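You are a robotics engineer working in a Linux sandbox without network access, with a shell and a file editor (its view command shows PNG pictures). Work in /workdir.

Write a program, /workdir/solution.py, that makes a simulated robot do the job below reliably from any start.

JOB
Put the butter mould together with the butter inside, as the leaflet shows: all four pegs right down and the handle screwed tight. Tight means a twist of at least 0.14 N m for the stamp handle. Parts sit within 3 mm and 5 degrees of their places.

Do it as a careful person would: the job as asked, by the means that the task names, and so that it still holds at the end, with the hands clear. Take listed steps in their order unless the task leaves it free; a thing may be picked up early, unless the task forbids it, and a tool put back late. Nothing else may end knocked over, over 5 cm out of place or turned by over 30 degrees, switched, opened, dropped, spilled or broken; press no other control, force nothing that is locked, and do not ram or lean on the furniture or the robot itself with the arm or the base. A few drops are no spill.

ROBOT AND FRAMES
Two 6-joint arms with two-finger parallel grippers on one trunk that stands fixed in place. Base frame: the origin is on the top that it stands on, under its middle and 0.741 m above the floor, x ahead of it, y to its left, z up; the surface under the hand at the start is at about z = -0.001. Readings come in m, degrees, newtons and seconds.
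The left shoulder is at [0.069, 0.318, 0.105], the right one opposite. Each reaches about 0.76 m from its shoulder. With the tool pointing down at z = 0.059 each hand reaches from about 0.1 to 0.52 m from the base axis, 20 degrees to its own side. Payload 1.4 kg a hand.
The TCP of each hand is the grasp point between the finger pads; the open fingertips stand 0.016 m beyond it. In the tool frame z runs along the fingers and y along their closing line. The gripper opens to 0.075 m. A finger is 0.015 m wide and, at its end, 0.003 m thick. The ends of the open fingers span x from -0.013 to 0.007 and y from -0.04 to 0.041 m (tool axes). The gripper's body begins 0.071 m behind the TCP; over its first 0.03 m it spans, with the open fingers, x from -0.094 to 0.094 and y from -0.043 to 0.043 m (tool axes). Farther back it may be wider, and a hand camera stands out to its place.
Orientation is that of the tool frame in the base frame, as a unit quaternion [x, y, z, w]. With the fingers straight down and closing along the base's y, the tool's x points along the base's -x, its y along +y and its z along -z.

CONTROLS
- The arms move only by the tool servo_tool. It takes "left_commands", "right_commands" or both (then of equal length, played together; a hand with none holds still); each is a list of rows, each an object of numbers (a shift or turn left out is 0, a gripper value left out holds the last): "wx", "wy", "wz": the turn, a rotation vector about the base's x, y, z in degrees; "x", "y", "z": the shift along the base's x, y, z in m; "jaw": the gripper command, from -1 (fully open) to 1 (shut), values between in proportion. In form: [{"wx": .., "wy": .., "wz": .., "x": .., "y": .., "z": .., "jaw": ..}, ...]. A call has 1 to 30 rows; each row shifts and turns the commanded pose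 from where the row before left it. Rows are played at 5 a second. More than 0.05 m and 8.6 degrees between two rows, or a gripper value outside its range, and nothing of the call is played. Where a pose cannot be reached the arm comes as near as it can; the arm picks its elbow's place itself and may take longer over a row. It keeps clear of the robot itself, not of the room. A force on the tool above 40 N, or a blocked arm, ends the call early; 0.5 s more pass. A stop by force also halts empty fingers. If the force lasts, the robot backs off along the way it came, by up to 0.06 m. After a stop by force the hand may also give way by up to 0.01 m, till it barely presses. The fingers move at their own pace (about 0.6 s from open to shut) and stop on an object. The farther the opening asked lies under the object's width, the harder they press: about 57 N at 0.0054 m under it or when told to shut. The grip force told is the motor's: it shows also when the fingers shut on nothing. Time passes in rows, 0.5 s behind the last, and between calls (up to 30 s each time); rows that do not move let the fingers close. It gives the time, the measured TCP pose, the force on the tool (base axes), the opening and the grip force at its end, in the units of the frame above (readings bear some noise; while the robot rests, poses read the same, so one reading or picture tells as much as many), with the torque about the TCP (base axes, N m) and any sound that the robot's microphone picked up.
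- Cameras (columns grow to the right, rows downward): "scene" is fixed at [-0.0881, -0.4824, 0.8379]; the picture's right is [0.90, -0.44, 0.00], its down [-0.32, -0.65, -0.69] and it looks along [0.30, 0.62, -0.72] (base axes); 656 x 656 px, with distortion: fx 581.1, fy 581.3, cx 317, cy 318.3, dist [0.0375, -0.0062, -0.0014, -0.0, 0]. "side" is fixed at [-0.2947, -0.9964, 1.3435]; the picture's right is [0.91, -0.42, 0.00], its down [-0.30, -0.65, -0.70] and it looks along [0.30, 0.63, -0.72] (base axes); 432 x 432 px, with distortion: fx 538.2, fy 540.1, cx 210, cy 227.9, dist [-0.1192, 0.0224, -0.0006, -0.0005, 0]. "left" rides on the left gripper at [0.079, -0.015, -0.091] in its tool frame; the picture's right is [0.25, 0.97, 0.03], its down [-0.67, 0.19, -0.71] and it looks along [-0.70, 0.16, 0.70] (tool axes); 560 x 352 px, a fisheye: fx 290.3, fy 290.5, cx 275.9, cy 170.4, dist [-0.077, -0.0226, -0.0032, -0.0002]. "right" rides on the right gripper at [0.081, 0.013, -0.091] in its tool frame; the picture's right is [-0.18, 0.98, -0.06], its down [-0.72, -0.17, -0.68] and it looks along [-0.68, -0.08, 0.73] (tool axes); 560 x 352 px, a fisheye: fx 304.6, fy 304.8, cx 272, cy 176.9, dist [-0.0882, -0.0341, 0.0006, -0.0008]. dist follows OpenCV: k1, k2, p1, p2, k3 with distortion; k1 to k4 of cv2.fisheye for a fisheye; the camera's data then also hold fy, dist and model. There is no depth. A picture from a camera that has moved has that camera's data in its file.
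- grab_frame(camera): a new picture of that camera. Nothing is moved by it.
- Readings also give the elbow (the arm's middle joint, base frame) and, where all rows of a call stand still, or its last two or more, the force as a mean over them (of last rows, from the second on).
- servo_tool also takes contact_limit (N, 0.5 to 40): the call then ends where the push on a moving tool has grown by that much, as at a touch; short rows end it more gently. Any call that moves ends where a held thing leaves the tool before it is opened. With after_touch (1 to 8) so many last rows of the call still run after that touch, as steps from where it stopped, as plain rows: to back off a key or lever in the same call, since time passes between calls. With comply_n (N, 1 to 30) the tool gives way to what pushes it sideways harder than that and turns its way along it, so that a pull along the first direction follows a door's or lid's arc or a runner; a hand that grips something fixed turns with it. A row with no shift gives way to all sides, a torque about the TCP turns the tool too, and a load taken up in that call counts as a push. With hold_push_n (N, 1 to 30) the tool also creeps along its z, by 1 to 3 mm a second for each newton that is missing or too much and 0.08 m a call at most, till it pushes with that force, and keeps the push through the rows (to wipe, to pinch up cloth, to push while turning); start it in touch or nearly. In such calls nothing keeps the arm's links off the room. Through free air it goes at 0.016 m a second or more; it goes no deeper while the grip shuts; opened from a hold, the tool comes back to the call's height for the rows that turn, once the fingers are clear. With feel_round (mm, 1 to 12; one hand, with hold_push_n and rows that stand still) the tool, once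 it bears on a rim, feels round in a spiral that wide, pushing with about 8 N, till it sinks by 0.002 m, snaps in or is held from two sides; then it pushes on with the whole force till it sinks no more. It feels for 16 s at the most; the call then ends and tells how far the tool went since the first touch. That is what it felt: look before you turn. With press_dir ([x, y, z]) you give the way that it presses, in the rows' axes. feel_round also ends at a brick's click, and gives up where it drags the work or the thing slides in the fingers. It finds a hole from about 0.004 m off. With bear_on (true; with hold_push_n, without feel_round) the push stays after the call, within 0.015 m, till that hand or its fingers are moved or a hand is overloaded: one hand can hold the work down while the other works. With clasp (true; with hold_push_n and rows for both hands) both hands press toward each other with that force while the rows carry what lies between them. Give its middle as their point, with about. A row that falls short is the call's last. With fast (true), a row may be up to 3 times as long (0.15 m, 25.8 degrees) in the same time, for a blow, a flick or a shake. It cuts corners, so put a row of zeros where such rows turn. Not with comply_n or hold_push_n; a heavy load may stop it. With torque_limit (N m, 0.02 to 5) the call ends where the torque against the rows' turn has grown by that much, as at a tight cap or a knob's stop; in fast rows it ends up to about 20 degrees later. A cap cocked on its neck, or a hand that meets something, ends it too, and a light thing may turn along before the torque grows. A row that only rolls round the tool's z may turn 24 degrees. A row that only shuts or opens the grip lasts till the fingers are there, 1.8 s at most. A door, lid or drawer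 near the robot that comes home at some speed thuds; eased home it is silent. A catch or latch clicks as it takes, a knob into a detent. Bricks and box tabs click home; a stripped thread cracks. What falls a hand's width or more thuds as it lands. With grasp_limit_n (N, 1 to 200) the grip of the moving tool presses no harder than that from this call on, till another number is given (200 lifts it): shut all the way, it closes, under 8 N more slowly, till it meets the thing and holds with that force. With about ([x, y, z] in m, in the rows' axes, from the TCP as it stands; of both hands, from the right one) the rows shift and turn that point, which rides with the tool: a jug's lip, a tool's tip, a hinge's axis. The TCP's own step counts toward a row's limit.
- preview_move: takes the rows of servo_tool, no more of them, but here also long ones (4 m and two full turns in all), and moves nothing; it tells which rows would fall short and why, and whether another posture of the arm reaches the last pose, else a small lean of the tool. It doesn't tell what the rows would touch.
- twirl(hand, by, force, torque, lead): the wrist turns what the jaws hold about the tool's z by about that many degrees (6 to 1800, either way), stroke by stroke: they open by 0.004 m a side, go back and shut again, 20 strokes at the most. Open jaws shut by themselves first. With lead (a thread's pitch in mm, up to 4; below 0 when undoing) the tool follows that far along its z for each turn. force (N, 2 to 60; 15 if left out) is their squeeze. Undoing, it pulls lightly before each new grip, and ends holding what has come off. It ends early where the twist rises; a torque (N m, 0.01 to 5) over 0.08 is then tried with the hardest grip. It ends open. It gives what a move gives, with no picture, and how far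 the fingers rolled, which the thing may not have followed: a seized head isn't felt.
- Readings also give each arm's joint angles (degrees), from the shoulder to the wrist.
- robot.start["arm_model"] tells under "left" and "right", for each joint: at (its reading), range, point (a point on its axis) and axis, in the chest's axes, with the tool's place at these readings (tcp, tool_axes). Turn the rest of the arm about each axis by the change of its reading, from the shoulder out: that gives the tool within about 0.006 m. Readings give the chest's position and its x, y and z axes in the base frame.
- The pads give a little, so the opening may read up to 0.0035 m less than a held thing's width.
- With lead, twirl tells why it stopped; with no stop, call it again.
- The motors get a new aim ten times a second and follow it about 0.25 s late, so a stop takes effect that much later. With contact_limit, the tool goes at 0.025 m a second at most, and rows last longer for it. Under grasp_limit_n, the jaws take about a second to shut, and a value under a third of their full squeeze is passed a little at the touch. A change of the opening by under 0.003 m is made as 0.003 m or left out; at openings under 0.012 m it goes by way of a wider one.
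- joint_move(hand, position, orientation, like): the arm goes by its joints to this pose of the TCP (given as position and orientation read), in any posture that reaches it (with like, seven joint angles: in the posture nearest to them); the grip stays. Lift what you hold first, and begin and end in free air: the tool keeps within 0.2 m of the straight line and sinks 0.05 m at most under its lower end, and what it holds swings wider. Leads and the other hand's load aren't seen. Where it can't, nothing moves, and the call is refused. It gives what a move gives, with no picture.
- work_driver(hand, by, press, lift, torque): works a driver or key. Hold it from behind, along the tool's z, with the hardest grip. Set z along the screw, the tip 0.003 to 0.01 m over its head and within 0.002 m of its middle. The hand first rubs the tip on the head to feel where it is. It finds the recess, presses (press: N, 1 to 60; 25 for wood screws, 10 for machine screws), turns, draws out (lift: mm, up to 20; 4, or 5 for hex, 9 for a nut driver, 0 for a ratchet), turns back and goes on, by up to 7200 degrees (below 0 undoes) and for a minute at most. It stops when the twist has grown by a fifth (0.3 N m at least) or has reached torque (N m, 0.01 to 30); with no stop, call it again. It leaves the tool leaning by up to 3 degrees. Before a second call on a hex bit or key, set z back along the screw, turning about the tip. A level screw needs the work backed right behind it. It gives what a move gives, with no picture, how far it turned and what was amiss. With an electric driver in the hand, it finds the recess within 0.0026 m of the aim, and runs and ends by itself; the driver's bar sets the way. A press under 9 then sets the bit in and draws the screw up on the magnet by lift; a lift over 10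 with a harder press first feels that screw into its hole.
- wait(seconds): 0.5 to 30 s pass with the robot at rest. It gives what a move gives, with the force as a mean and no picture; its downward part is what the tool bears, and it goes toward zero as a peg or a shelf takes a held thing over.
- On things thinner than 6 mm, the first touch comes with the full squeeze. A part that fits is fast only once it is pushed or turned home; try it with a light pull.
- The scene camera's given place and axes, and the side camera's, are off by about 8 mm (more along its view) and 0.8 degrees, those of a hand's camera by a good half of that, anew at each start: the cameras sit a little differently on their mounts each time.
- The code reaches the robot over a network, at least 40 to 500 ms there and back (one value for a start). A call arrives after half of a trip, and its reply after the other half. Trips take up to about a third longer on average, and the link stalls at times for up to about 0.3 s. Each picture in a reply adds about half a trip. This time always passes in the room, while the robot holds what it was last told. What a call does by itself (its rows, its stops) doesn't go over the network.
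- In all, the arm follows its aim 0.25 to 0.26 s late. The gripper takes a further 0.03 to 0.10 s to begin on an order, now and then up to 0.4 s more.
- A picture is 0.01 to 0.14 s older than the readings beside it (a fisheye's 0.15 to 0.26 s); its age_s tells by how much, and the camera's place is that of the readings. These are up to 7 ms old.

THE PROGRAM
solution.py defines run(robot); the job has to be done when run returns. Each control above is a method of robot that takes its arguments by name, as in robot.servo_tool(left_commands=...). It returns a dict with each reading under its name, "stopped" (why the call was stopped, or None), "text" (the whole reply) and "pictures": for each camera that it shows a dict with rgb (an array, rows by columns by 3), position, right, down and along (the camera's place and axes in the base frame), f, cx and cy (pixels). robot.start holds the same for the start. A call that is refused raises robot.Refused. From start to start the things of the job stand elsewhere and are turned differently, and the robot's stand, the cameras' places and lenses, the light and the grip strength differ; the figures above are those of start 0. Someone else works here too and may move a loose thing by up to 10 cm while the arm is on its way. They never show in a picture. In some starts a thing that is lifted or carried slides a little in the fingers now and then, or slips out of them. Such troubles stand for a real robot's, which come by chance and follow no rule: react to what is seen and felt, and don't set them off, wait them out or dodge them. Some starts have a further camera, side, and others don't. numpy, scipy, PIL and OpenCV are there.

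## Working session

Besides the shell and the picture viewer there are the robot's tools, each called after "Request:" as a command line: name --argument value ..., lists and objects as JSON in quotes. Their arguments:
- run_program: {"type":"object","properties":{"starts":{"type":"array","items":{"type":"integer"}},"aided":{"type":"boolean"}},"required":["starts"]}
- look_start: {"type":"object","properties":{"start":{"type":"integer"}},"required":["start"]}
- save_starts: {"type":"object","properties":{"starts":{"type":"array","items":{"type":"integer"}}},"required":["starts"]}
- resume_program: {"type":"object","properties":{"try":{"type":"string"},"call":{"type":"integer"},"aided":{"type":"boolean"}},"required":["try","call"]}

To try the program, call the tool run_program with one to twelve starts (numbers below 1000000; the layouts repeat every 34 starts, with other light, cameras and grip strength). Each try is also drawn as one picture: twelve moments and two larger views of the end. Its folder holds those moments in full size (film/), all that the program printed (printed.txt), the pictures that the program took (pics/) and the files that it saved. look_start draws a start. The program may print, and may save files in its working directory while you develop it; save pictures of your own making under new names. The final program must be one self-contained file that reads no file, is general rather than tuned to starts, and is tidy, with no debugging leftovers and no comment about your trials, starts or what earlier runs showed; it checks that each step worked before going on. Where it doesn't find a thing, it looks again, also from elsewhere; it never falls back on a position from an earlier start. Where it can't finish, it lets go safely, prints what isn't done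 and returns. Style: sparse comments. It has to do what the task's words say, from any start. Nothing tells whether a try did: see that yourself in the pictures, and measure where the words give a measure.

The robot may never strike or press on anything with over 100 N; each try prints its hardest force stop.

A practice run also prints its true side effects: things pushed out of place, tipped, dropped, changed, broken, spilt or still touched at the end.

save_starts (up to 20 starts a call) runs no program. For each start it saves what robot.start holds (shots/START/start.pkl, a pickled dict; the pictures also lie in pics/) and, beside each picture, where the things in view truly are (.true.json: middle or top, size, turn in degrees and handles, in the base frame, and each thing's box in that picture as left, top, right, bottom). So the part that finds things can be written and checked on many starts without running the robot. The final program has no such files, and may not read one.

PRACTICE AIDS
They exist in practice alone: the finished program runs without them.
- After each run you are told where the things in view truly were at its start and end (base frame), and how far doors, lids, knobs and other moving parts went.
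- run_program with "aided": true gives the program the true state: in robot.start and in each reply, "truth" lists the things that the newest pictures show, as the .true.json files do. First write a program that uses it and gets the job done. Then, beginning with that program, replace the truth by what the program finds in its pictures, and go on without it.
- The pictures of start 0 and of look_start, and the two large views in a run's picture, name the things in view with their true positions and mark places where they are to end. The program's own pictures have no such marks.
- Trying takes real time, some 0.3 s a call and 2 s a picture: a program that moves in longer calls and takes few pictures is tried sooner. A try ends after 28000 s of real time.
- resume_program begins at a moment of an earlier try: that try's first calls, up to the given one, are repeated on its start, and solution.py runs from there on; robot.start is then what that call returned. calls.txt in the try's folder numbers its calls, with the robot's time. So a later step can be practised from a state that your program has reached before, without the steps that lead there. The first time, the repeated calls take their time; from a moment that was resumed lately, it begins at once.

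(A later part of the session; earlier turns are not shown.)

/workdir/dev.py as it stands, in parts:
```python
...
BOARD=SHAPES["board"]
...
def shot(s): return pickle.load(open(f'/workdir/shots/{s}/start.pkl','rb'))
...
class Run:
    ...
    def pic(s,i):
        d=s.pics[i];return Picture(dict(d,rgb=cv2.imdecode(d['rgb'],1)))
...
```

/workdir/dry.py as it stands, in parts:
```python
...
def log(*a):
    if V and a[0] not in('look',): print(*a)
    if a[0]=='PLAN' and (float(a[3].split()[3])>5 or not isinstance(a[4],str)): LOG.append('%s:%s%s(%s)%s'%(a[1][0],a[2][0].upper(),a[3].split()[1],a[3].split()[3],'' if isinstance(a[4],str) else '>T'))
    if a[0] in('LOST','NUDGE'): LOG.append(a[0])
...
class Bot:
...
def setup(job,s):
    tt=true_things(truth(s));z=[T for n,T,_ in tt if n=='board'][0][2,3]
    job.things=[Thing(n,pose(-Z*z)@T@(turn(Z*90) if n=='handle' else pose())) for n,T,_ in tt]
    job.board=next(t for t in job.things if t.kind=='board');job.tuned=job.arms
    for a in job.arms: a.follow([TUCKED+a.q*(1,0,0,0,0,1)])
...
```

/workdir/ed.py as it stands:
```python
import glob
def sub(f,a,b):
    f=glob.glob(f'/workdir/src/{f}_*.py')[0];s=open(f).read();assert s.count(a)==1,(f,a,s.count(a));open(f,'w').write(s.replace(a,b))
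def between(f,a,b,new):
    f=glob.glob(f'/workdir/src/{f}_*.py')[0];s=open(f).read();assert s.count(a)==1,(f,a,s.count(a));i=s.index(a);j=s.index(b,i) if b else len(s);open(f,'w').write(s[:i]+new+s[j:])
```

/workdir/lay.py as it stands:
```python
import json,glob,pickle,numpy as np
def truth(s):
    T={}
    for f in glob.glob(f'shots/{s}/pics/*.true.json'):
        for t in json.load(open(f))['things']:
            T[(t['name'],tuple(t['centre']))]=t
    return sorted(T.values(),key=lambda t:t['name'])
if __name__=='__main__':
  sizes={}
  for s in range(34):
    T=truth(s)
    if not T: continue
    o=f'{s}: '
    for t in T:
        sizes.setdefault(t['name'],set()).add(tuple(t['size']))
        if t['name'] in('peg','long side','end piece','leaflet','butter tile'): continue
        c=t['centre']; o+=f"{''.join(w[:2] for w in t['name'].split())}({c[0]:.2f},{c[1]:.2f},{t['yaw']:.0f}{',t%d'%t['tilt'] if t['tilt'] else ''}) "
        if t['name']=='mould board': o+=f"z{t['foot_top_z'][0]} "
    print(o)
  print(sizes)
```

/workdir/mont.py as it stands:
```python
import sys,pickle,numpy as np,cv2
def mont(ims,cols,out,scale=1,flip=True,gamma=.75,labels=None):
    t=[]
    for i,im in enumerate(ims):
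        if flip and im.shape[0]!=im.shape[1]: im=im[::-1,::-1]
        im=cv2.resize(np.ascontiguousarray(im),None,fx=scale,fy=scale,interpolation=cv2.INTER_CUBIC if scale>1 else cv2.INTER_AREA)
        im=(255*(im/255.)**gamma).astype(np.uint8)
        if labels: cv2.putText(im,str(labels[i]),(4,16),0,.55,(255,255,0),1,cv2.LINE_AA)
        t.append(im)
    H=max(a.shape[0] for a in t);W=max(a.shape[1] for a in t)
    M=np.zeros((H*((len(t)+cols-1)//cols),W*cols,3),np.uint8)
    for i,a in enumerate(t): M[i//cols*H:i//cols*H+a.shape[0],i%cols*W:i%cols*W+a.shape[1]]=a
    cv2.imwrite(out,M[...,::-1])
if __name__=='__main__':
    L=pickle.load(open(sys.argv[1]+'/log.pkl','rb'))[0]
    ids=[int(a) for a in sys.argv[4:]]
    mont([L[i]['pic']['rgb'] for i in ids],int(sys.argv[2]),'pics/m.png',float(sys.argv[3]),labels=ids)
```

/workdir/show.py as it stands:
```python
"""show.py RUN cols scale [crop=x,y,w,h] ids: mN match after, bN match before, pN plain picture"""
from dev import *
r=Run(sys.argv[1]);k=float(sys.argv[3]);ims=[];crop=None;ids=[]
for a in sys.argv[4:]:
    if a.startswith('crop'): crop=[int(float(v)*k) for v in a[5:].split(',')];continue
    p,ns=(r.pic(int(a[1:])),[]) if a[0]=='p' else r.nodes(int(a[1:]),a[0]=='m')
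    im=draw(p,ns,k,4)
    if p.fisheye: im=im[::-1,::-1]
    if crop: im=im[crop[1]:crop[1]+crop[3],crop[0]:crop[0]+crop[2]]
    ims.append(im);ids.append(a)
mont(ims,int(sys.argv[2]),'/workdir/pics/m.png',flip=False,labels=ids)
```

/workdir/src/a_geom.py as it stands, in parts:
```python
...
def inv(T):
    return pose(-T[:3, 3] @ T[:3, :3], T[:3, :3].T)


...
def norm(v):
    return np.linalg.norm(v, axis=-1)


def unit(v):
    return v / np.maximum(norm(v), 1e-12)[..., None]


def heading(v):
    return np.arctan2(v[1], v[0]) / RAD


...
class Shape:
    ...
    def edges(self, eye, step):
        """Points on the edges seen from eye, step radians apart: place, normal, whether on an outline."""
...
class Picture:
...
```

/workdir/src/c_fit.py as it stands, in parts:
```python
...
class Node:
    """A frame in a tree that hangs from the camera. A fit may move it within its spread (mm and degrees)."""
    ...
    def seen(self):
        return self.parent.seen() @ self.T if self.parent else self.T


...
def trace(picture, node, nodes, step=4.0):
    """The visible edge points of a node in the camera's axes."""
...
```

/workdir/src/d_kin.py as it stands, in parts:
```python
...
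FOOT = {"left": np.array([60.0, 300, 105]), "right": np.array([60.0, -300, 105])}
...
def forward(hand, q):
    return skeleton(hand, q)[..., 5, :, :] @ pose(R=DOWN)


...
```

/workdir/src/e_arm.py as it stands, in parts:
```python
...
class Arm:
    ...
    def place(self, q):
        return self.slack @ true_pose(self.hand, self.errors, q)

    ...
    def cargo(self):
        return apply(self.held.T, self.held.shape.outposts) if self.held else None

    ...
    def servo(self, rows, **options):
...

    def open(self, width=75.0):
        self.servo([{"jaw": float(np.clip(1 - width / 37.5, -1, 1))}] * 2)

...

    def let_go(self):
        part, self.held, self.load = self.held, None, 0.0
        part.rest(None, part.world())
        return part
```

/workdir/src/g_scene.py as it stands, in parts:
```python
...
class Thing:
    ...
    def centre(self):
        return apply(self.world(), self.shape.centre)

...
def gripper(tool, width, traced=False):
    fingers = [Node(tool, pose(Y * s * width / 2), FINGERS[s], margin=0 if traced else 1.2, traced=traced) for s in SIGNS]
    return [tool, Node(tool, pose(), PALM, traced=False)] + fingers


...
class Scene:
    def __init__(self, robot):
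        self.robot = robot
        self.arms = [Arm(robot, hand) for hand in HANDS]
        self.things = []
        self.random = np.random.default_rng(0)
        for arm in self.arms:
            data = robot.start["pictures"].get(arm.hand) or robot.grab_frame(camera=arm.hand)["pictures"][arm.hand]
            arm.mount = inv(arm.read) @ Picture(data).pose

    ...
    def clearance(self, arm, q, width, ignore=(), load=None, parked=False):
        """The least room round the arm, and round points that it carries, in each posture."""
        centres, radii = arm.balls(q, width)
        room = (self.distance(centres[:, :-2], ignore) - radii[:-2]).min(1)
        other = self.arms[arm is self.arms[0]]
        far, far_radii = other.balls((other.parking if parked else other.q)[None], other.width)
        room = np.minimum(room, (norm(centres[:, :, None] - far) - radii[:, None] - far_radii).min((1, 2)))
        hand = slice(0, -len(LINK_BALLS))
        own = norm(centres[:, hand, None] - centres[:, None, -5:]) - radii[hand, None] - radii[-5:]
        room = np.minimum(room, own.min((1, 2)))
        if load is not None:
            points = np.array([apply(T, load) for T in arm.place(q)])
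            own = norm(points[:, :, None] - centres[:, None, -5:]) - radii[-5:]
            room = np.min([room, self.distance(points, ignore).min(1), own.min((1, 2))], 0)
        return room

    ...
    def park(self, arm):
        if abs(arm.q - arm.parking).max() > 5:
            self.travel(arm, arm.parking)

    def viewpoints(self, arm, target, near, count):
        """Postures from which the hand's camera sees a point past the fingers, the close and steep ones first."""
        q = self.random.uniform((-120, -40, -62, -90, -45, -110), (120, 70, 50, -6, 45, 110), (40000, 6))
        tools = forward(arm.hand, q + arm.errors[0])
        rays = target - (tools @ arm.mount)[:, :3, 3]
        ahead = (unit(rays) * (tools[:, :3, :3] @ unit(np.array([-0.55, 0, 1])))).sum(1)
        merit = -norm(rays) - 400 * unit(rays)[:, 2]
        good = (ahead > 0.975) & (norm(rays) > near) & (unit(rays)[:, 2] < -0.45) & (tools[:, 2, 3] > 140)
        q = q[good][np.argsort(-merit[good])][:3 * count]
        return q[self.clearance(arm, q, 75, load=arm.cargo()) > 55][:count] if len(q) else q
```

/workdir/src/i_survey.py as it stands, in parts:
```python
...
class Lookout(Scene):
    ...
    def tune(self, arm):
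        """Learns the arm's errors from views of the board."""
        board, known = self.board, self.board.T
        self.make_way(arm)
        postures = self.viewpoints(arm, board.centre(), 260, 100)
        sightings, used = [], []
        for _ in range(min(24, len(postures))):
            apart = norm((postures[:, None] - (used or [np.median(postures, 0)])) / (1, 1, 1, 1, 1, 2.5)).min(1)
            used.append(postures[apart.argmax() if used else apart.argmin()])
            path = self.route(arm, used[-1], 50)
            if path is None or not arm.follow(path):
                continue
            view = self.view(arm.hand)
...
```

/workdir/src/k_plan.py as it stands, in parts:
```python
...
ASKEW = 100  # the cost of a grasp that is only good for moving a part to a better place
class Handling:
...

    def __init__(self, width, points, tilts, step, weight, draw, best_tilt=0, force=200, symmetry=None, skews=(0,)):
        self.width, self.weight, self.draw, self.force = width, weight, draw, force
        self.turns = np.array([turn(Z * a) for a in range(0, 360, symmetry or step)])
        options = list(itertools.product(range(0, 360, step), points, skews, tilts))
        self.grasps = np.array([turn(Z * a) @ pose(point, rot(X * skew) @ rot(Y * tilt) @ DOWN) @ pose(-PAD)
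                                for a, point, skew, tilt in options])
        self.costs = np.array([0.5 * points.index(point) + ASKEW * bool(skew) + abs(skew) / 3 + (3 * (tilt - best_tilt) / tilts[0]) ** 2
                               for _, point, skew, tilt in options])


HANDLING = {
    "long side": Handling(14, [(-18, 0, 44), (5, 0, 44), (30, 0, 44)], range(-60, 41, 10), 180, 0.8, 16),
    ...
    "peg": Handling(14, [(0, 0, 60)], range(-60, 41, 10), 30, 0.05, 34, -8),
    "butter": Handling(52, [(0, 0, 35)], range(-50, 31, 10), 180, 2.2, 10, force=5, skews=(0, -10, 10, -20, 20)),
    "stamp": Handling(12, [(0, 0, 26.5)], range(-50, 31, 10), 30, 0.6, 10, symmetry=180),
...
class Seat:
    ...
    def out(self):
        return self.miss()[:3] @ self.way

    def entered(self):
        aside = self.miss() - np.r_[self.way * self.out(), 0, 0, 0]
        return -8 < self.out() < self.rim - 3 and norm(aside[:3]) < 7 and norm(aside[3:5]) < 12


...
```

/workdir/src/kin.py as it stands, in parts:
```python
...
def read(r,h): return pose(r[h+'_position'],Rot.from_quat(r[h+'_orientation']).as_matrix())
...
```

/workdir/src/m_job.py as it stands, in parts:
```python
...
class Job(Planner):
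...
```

View /workdir/pics/m1.png

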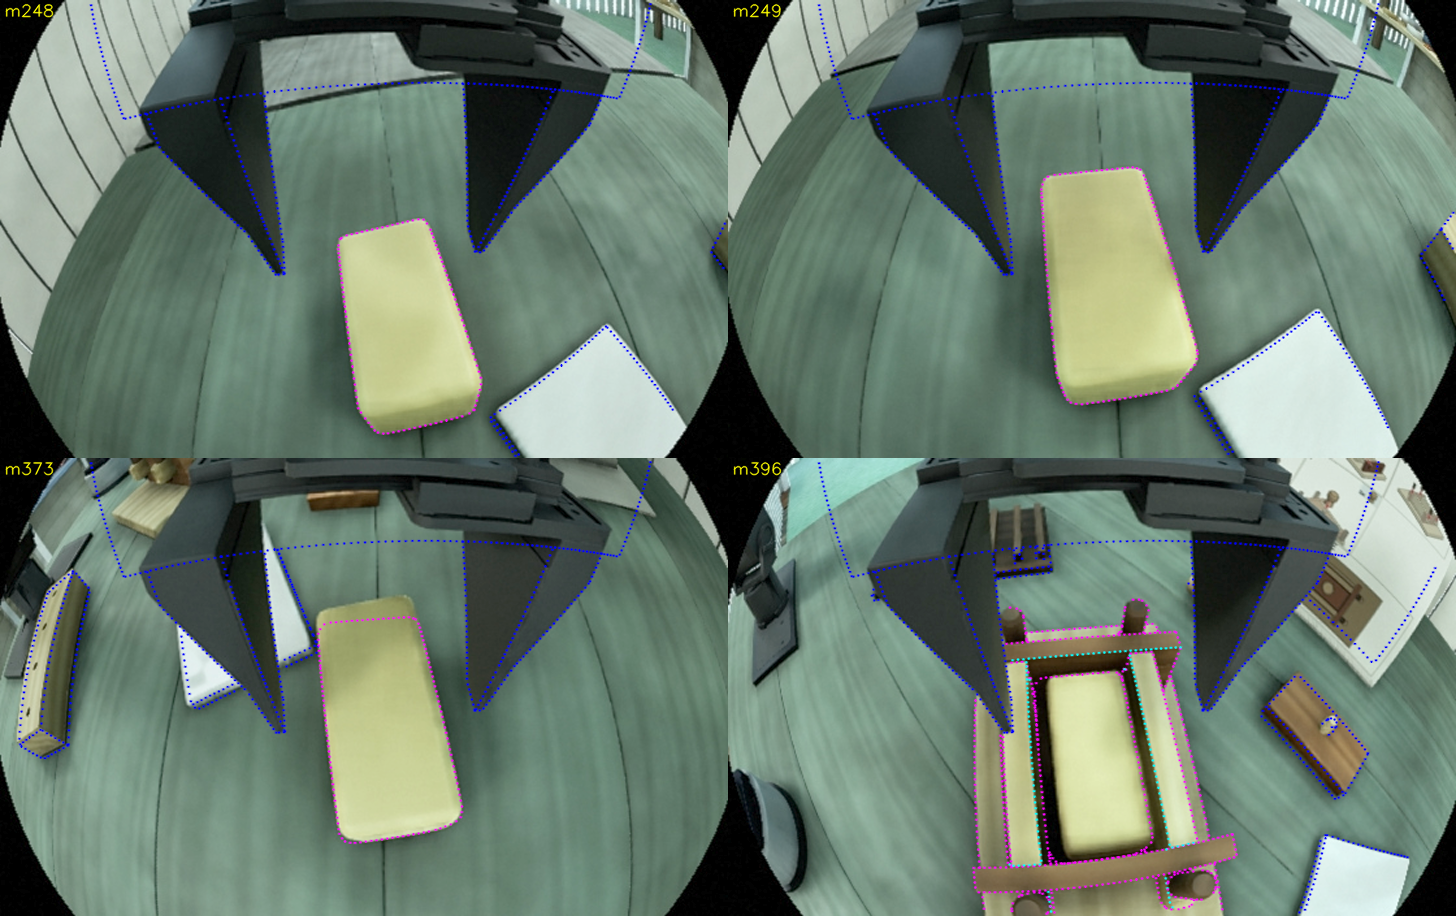

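View /workdir/pics/m.png

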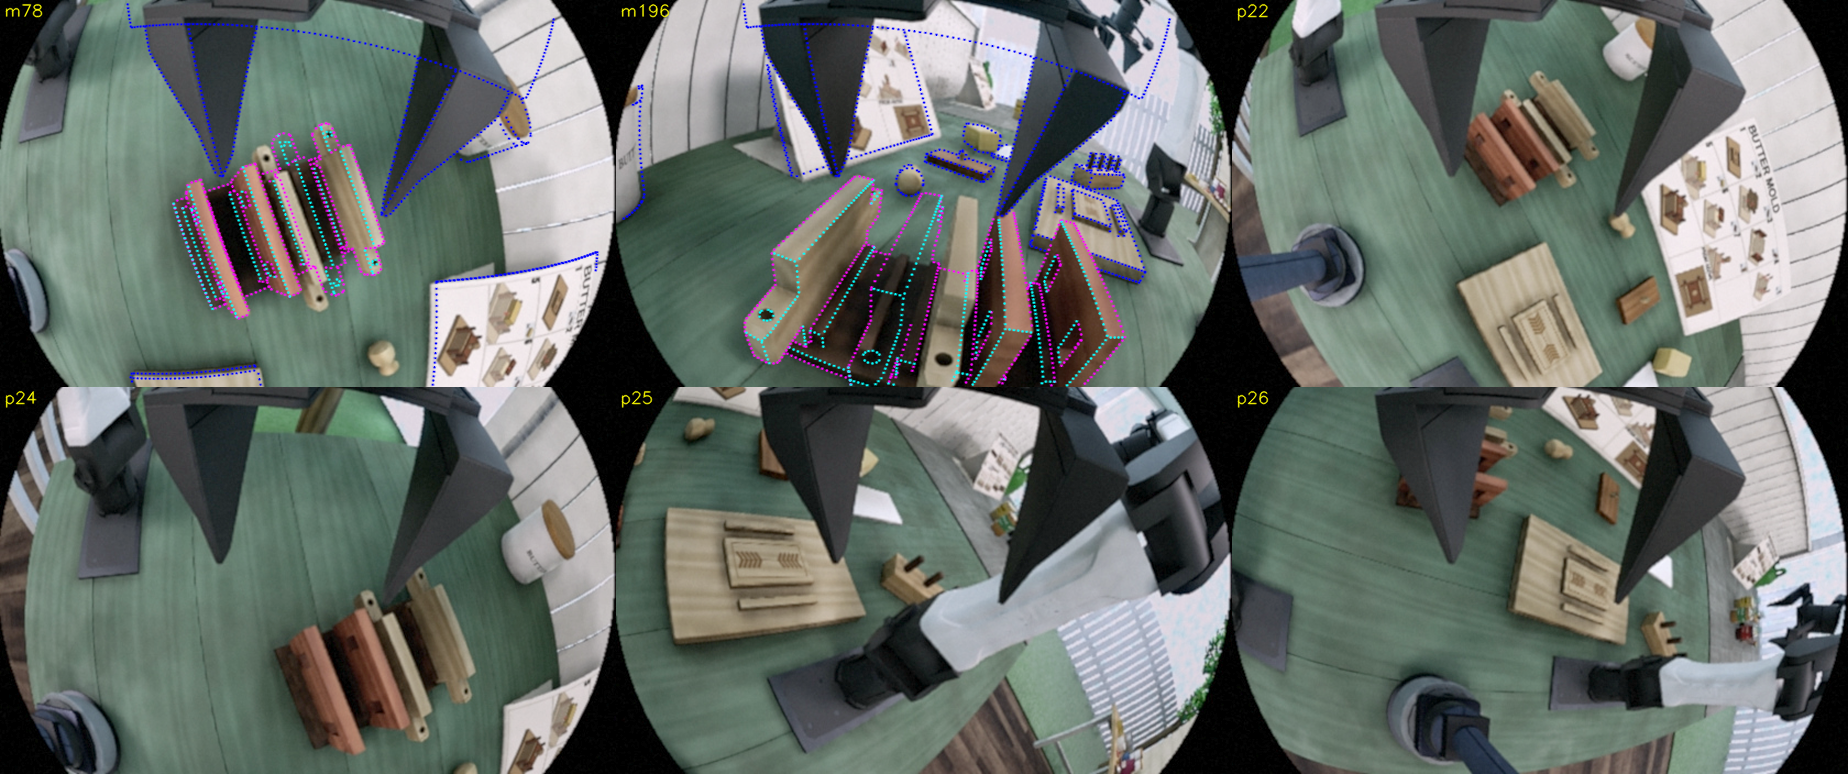

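```bash
cd /workdir && python3 show.py 014_start9 3 2.6 crop=170,90,220,200 m244 b245 m245 m247 m248 p117
```

```text
(no output)
```

View /workdir/pics/m.png

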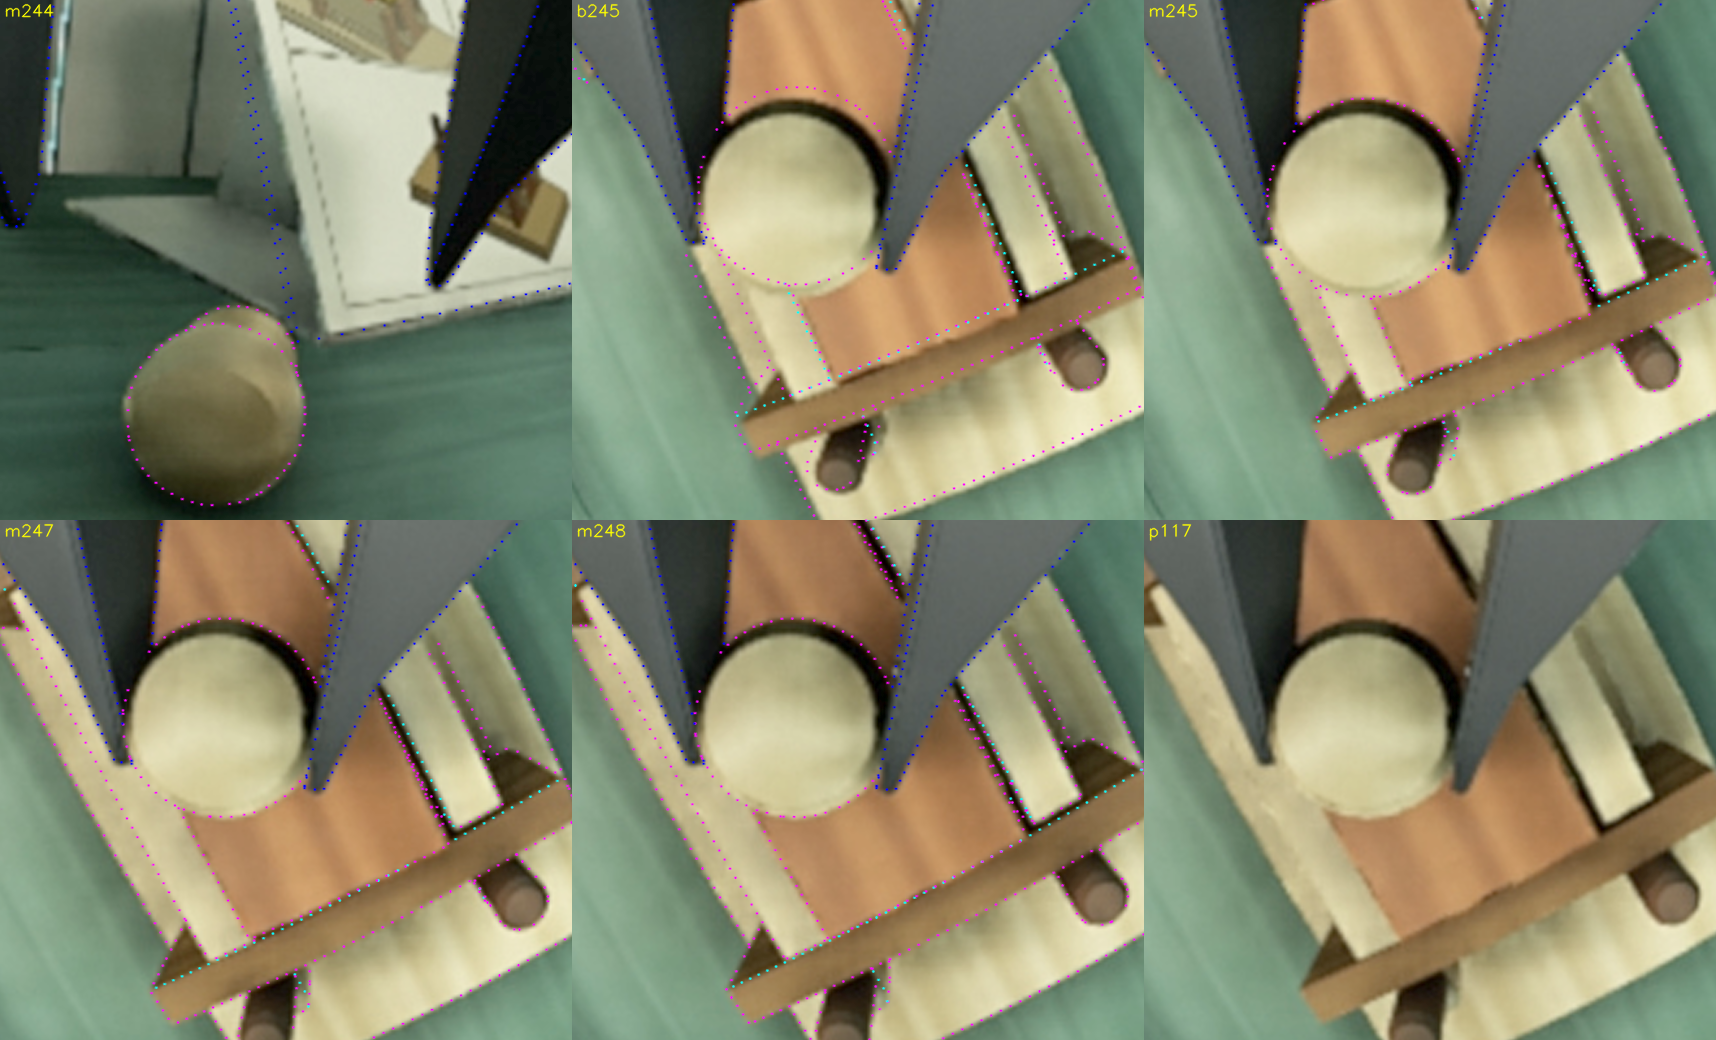

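```bash
cd /workdir && python3 - <<'EOF'
from dev import *
for s in (2,12,23,27):
    r=Run(f'014_start{s}')
    print(s,sorted({round(float(a[2]),1) for p in r.pics for a in p.get('arms',[])}))
    # total turn of the handle
    y=[(i,t['yaw'],t['centre'][2]) for i,p in enumerate(r.pics) for t in p['truth'] or [] if t['name']=='stamp handle' and t['tilt']<5][-19:]
    print([int((a[1]-b[1])%360) for a,b in zip(y,y[1:])])
EOF
grep -hE "stroke|tighten" runs/014_start{12,23}/dev.txt | awk '{printf "%s %s %s %s; ", $5,$6,$7,$8}'; sed -n 388,394p runs/014_start27/calls.txt | cut -c1-250
```

```text
2 [7.3, 8.1, 10.6, 11.5, 12.6, 13.4, 29.7, 30.5, 31.9, 32.5, 47.6, 47.9, 48.2, 48.4, 49.6, 74.5, 74.8, 75.0]
[0, 0, 203, 202, 203, 202, 202, 200, 204, 201, 204, 203, 136, 2, 0, 358, 0, 0]
12 [8.5, 10.3, 11.5, 12.5, 13.5, 30.0, 30.2, 32.0, 32.3, 47.5, 48.0, 48.3, 48.5, 49.5, 74.5, 74.7, 75.0]
[0, 0, 0, 203, 204, 201, 204, 202, 204, 205, 203, 198, 203, 138, 359, 358, 0, 1]
23 [7.8, 8.7, 10.4, 11.5, 12.6, 13.4, 30.0, 30.2, 31.9, 32.8, 47.6, 47.9, 48.2, 48.4, 49.6, 74.2, 74.5, 74.8, 75.0]
[1, 0, 0, 0, 0, 202, 199, 201, 199, 201, 199, 201, 202, 200, 201, 154, 2, 0]
27 [7.4, 8.5, 10.6, 11.4, 12.5, 12.6, 13.3, 29.8, 30.1, 31.8, 32.2, 43.5, 47.5, 47.7, 47.8, 74.6, 74.7, 74.9, 75.0]
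[357, 0, 0, 204, 204, 203, 203, 200, 201, 204, 202, 204, 203, 137, 0, 358, 0, 0]
stroke True 0.09 28.8; stroke True 0.05 27.7; stroke True 0.07 26.9; stroke True 0.04 25.7; stroke True 0.11 24.8; stroke True 0.06 23.4; stroke True 0.09 21.9; stroke True 0.06 21.3; stroke True 0.06 20.5; stroke True 0.06 19.2; stroke False 0.32 19.1; tighten 0.25  ; tighten 0.26  ; tighten 0.29  ; tighten 0.36  ; stroke True 0.1 27.8; stroke True 0.07 27.2; stroke True 0.07 26.5; stroke True 0.09 25.4; stroke True 0.05 24.7; stroke True 0.1 23.3; stroke True 0.07 23.1; stroke True 0.11 21.6; stroke True 0.06 20.8; stroke True 0.06 19.8; stroke False -0.03 20.4; tighten -0.02  ; tighten 0.11  ; tighten 0.07  ; tighten 0.21  ; tighten 0.29  ; tighten 0.32  ; tighten 0.3  ; tighten 0.43  ; 388 784.3 s servo_tool
389 785.7 s servo_tool
390 789.5 s servo_tool
391 790.7 s servo_tool
392 796.6 s servo_tool
393 797.6 s servo_tool
394 800.5 s servo_tool
```

```bash
cd /workdir && cat > e1.py <<'EOF'
from ed import *
# gentle grip
between('e','    def open(self, width=75.0):','    def let_go','''    def open(self, width=75.0, rows=2, **options):
        self.servo([{"jaw": float(np.clip(1 - width / 37.5, -1, 1))}] * rows, **options)

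    def grip(self, force=200, width=0.0):
        self.open(width, 4, grasp_limit_n=force)
        self.grip_width = self.width

    def grip_softly(self, width):
        """The opening bounds the squeeze, since the force limit may be passed at the touch."""
        for under in (2.7, 3.2, 3.7, 4.4, 5.2):
            self.open(width + 6)
            self.grip(5, width - under)
            log("soft", self.width, self.reply[f"{self.hand}_grasp_force"])  #DEV
            if self.reply[f"{self.hand}_grasp_force"] > 4:
                return

''')
sub('k','best_tilt=0, force=200, symmetry=None','best_tilt=0, symmetry=None')
sub('k','self.width, self.weight, self.draw, self.force = width, weight, draw, force','self.width, self.weight, self.draw = width, weight, draw')
sub('k','2.2, 10, force=5, skews','2.2, 10, skews')
between('k','        self.costs = np.array([0.5','HANDLING = {','''        rank, skew, tilt = np.array([(points.index(point), skew, tilt) for _, point, skew, tilt in options]).T
        end_on = np.exp(-((tilt + 42) / 16) ** 2) * (len(self.turns) > 2)  # the camera looks along a round part
        self.costs = 0.5 * rank + ASKEW * (skew != 0) + abs(skew) / 3 + (3 * (tilt - best_tilt) / tilts[0]) ** 2 + 8 * end_on


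''')
sub('k','self.out() < self.rim - 3 and','self.out() < max(self.rim - 3, 4) and')
between('g','    def viewpoints',None,'''    def viewpoints(self, arm, target, near, count):
        """Postures from which the hand's camera sees a point past the fingers, the close and steep ones first."""
        q = self.random.uniform((-130, -45, -62, -90, -55, -112), (130, 70, 60, -5, 55, 112), (60000, 6))
        tools = forward(arm.hand, q + arm.errors[0])
        rays = target - (tools @ arm.mount)[:, :3, 3]
        ahead = (unit(rays) * (tools[:, :3, :3] @ unit(np.array([-0.5, 0, 1])))).sum(1)
        merit = 2500 * ahead - norm(rays) - 400 * unit(rays)[:, 2]
        good = (ahead > 0.95) & (norm(rays) > near) & (unit(rays)[:, 2] < -0.45) & (tools[:, 2, 3] > 140)
        q = q[good][np.argsort(-merit[good])][:4 * count]
        return q[self.clearance(arm, q, 75, load=arm.cargo()) > 45][:count] if len(q) else q
''')
EOF
python3 e1.py; cat > t26.py <<'EOF'
__name__='x';exec(open('dry.py').read())
for s in range(34):
    if not truth(s): continue
    bot=Bot(shot(s));job=bot.job=Job(bot);setup(job,s);o=''
    for a in job.arms: job.park(a)
    for a in job.arms:
        Q=job.viewpoints(a,job.board.centre(),260,100);pic=Picture(bot.start['pictures'][a.hand]);v=[]
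        for q in Q[::5]:
            tool=Node(None,inv(a.mount));b=Node(tool,inv(a.place(q))@job.board.T,BOARD)
            v.append(len(trace(pic,b,gripper(tool,75)+[b])[0])/len(BOARD.edges(inv(b.seen())[:3,3],4/pic.f)[0]))
        o+=' %s r%.0f n%d v%.2f/%.2f'%(a.hand[0],norm((job.board.centre()-FOOT[a.hand])[:2]),len(Q),np.mean(v or [0]),min(v or [0]))
    print(s,o,end=' |\n'[:2+s%2])
EOF
python3 t26.py
```

```text
0  l r233 n47 v0.72/0.44 r r536 n100 v0.85/0.54 |1  l r373 n100 v0.87/0.69 r r662 n100 v0.91/0.63 |
2  l r235 n55 v0.83/0.53 r r547 n100 v0.95/0.80 |3  l r256 n57 v0.89/0.76 r r449 n100 v0.84/0.54 |
4  l r275 n90 v0.77/0.53 r r567 n100 v0.87/0.67 |5  l r554 n100 v0.92/0.76 r r175 n13 v0.75/0.68 |
7  l r212 n29 v0.90/0.85 r r545 n100 v0.87/0.51 |
8  l r293 n100 v0.89/0.74 r r518 n100 v0.93/0.84 |9  l r312 n100 v0.92/0.81 r r386 n100 v0.88/0.69 |
10  l r435 n100 v0.90/0.73 r r274 n81 v0.85/0.71 |11  l r315 n100 v0.89/0.73 r r493 n100 v0.92/0.71 |
12  l r295 n100 v0.84/0.70 r r590 n100 v0.86/0.60 |13  l r227 n42 v0.89/0.82 r r670 n100 v0.85/0.66 |
14  l r579 n100 v0.83/0.57 r r282 n100 v0.90/0.75 |15  l r349 n100 v0.87/0.69 r r610 n100 v0.94/0.75 |
16  l r281 n100 v0.76/0.54 r r503 n100 v0.90/0.59 |17  l r278 n95 v0.89/0.76 r r564 n100 v0.88/0.65 |
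18  l r245 n59 v0.78/0.51 r r547 n100 v0.83/0.54 |19  l r222 n33 v0.89/0.76 r r605 n100 v0.93/0.67 |
20  l r179 n10 v0.87/0.81 r r496 n100 v0.85/0.56 |21  l r298 n100 v0.79/0.48 r r578 n100 v0.93/0.75 |
22  l r241 n38 v0.84/0.75 r r410 n100 v0.93/0.79 |23  l r266 n85 v0.92/0.82 r r539 n100 v0.91/0.67 |
24  l r254 n68 v0.88/0.73 r r462 n100 v0.84/0.73 |25  l r315 n100 v0.91/0.78 r r599 n100 v0.89/0.72 |
26  l r340 n100 v0.77/0.57 r r407 n100 v0.90/0.65 |27  l r466 n100 v0.89/0.76 r r294 n100 v0.88/0.71 |
28  l r247 n63 v0.78/0.52 r r564 n100 v0.91/0.76 |29  l r265 n83 v0.84/0.61 r r777 n100 v0.92/0.75 |
30  l r586 n100 v0.94/0.83 r r321 n100 v0.85/0.56 |31  l r498 n100 v0.83/0.46 r r211 n33 v0.87/0.83 |
32  l r198 n22 v0.84/0.79 r r524 n100 v0.89/0.59 |33  l r380 n100 v0.91/0.80 r r703 n100 v0.93/0.78 |
```

```bash
cd /workdir && cat > e1.py <<'EOF'
from ed import *
between('g','    def viewpoints',None,'''    def viewpoints(self, arm, target, near, count):
        """Postures from which the hand's camera sees a point past the fingers, the close and steep ones first."""
        def gazes():
            tools = forward(arm.hand, q + arm.errors[0])
            return (tools @ arm.mount)[:, :3, 3], tools[:, :3, :3] @ unit(np.array([-0.5, 0, 1]))

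        q = self.random.uniform((0, -45, -62, -90, -55, -112), (0, 70, 60, -5, 55, 112), (12000, 6))
        eyes, gaze = gazes()
        hits = eyes + gaze * (target - eyes)[:, 2:] / gaze[:, 2:]
        q[:, 0] = (heading(target - FOOT[arm.hand]) - heading((hits - FOOT[arm.hand]).T) + 180) % 360 - 180
        eyes, gaze = gazes()
        rays, far = unit(target - eyes), norm(target - eyes)
        ahead = (rays * gaze).sum(1)
        good = (ahead > 0.96) & (far > near) & (rays[:, 2] < -0.45) & (eyes[:, 2] > 190) & (abs(q[:, 0]) < 130)
        q = q[good][np.argsort((far + 400 * rays[:, 2] - 2500 * ahead)[good])][:4 * count]
        return q[self.clearance(arm, q, 75, load=arm.cargo()) > 50][:count] if len(q) else q
''')
EOF
python3 e1.py; python3 t26.py | head -4;  python3 t26.py | grep -E "^20|^32"
```

```text
0  l r233 n54 v0.77/0.46 r r536 n100 v0.89/0.73 |1  l r373 n100 v0.87/0.73 r r662 n100 v0.94/0.87 |
2  l r235 n63 v0.90/0.66 r r547 n100 v0.94/0.85 |3  l r256 n72 v0.90/0.77 r r449 n100 v0.85/0.68 |
4  l r275 n100 v0.79/0.60 r r567 n100 v0.93/0.84 |5  l r554 n100 v0.94/0.71 r r175 n6 v0.76/0.71 |
7  l r212 n35 v0.84/0.74 r r545 n100 v0.92/0.69 |
20  l r179 n14 v0.92/0.90 r r496 n100 v0.94/0.84 |21  l r298 n100 v0.82/0.69 r r578 n100 v0.96/0.85 |
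32  l r198 n24 v0.84/0.81 r r524 n100 v0.95/0.90 |33  l r380 n100 v0.93/0.85 r r703 n100 v0.95/0.80 |
```

```bash
cd /workdir && cat > e1.py <<'EOF'
from ed import *
sub('g','room = np.minimum(room, own.min((1, 2)))','room = np.minimum(room, 2 * own.min((1, 2)))')
sub('g','(0, -45, -62, -90, -55, -112), (0, 70, 60, -5, 55, 112), (12000, 6)','(0, -50, -62, -75, -60, -112), (0, 60, 65, -5, 60, 112), (30000, 6)')
sub('i','board.centre(), 260, 100)','board.centre(), 235, 100)')
EOF
python3 e1.py; sed -i 's/260,100/235,100/' t26.py; python3 t26.py > d0.txt; head -3 d0.txt;  grep -E "^20|^32" d0.txt
```

```text
0  l r233 n100 v0.79/0.66 r r536 n100 v0.89/0.80 |1  l r373 n100 v0.86/0.82 r r662 n100 v0.92/0.84 |
2  l r235 n100 v0.90/0.83 r r547 n100 v0.92/0.81 |3  l r256 n100 v0.86/0.78 r r449 n100 v0.80/0.69 |
4  l r275 n100 v0.81/0.73 r r567 n100 v0.91/0.81 |5  l r554 n100 v0.96/0.89 r r175 n86 v0.80/0.57 |
20  l r179 n96 v0.86/0.71 r r496 n100 v0.90/0.84 |21  l r298 n100 v0.82/0.68 r r578 n100 v0.93/0.81 |
32  l r198 n100 v0.83/0.72 r r524 n100 v0.93/0.70 |33  l r380 n100 v0.92/0.83 r r703 n100 v0.92/0.86 |
```

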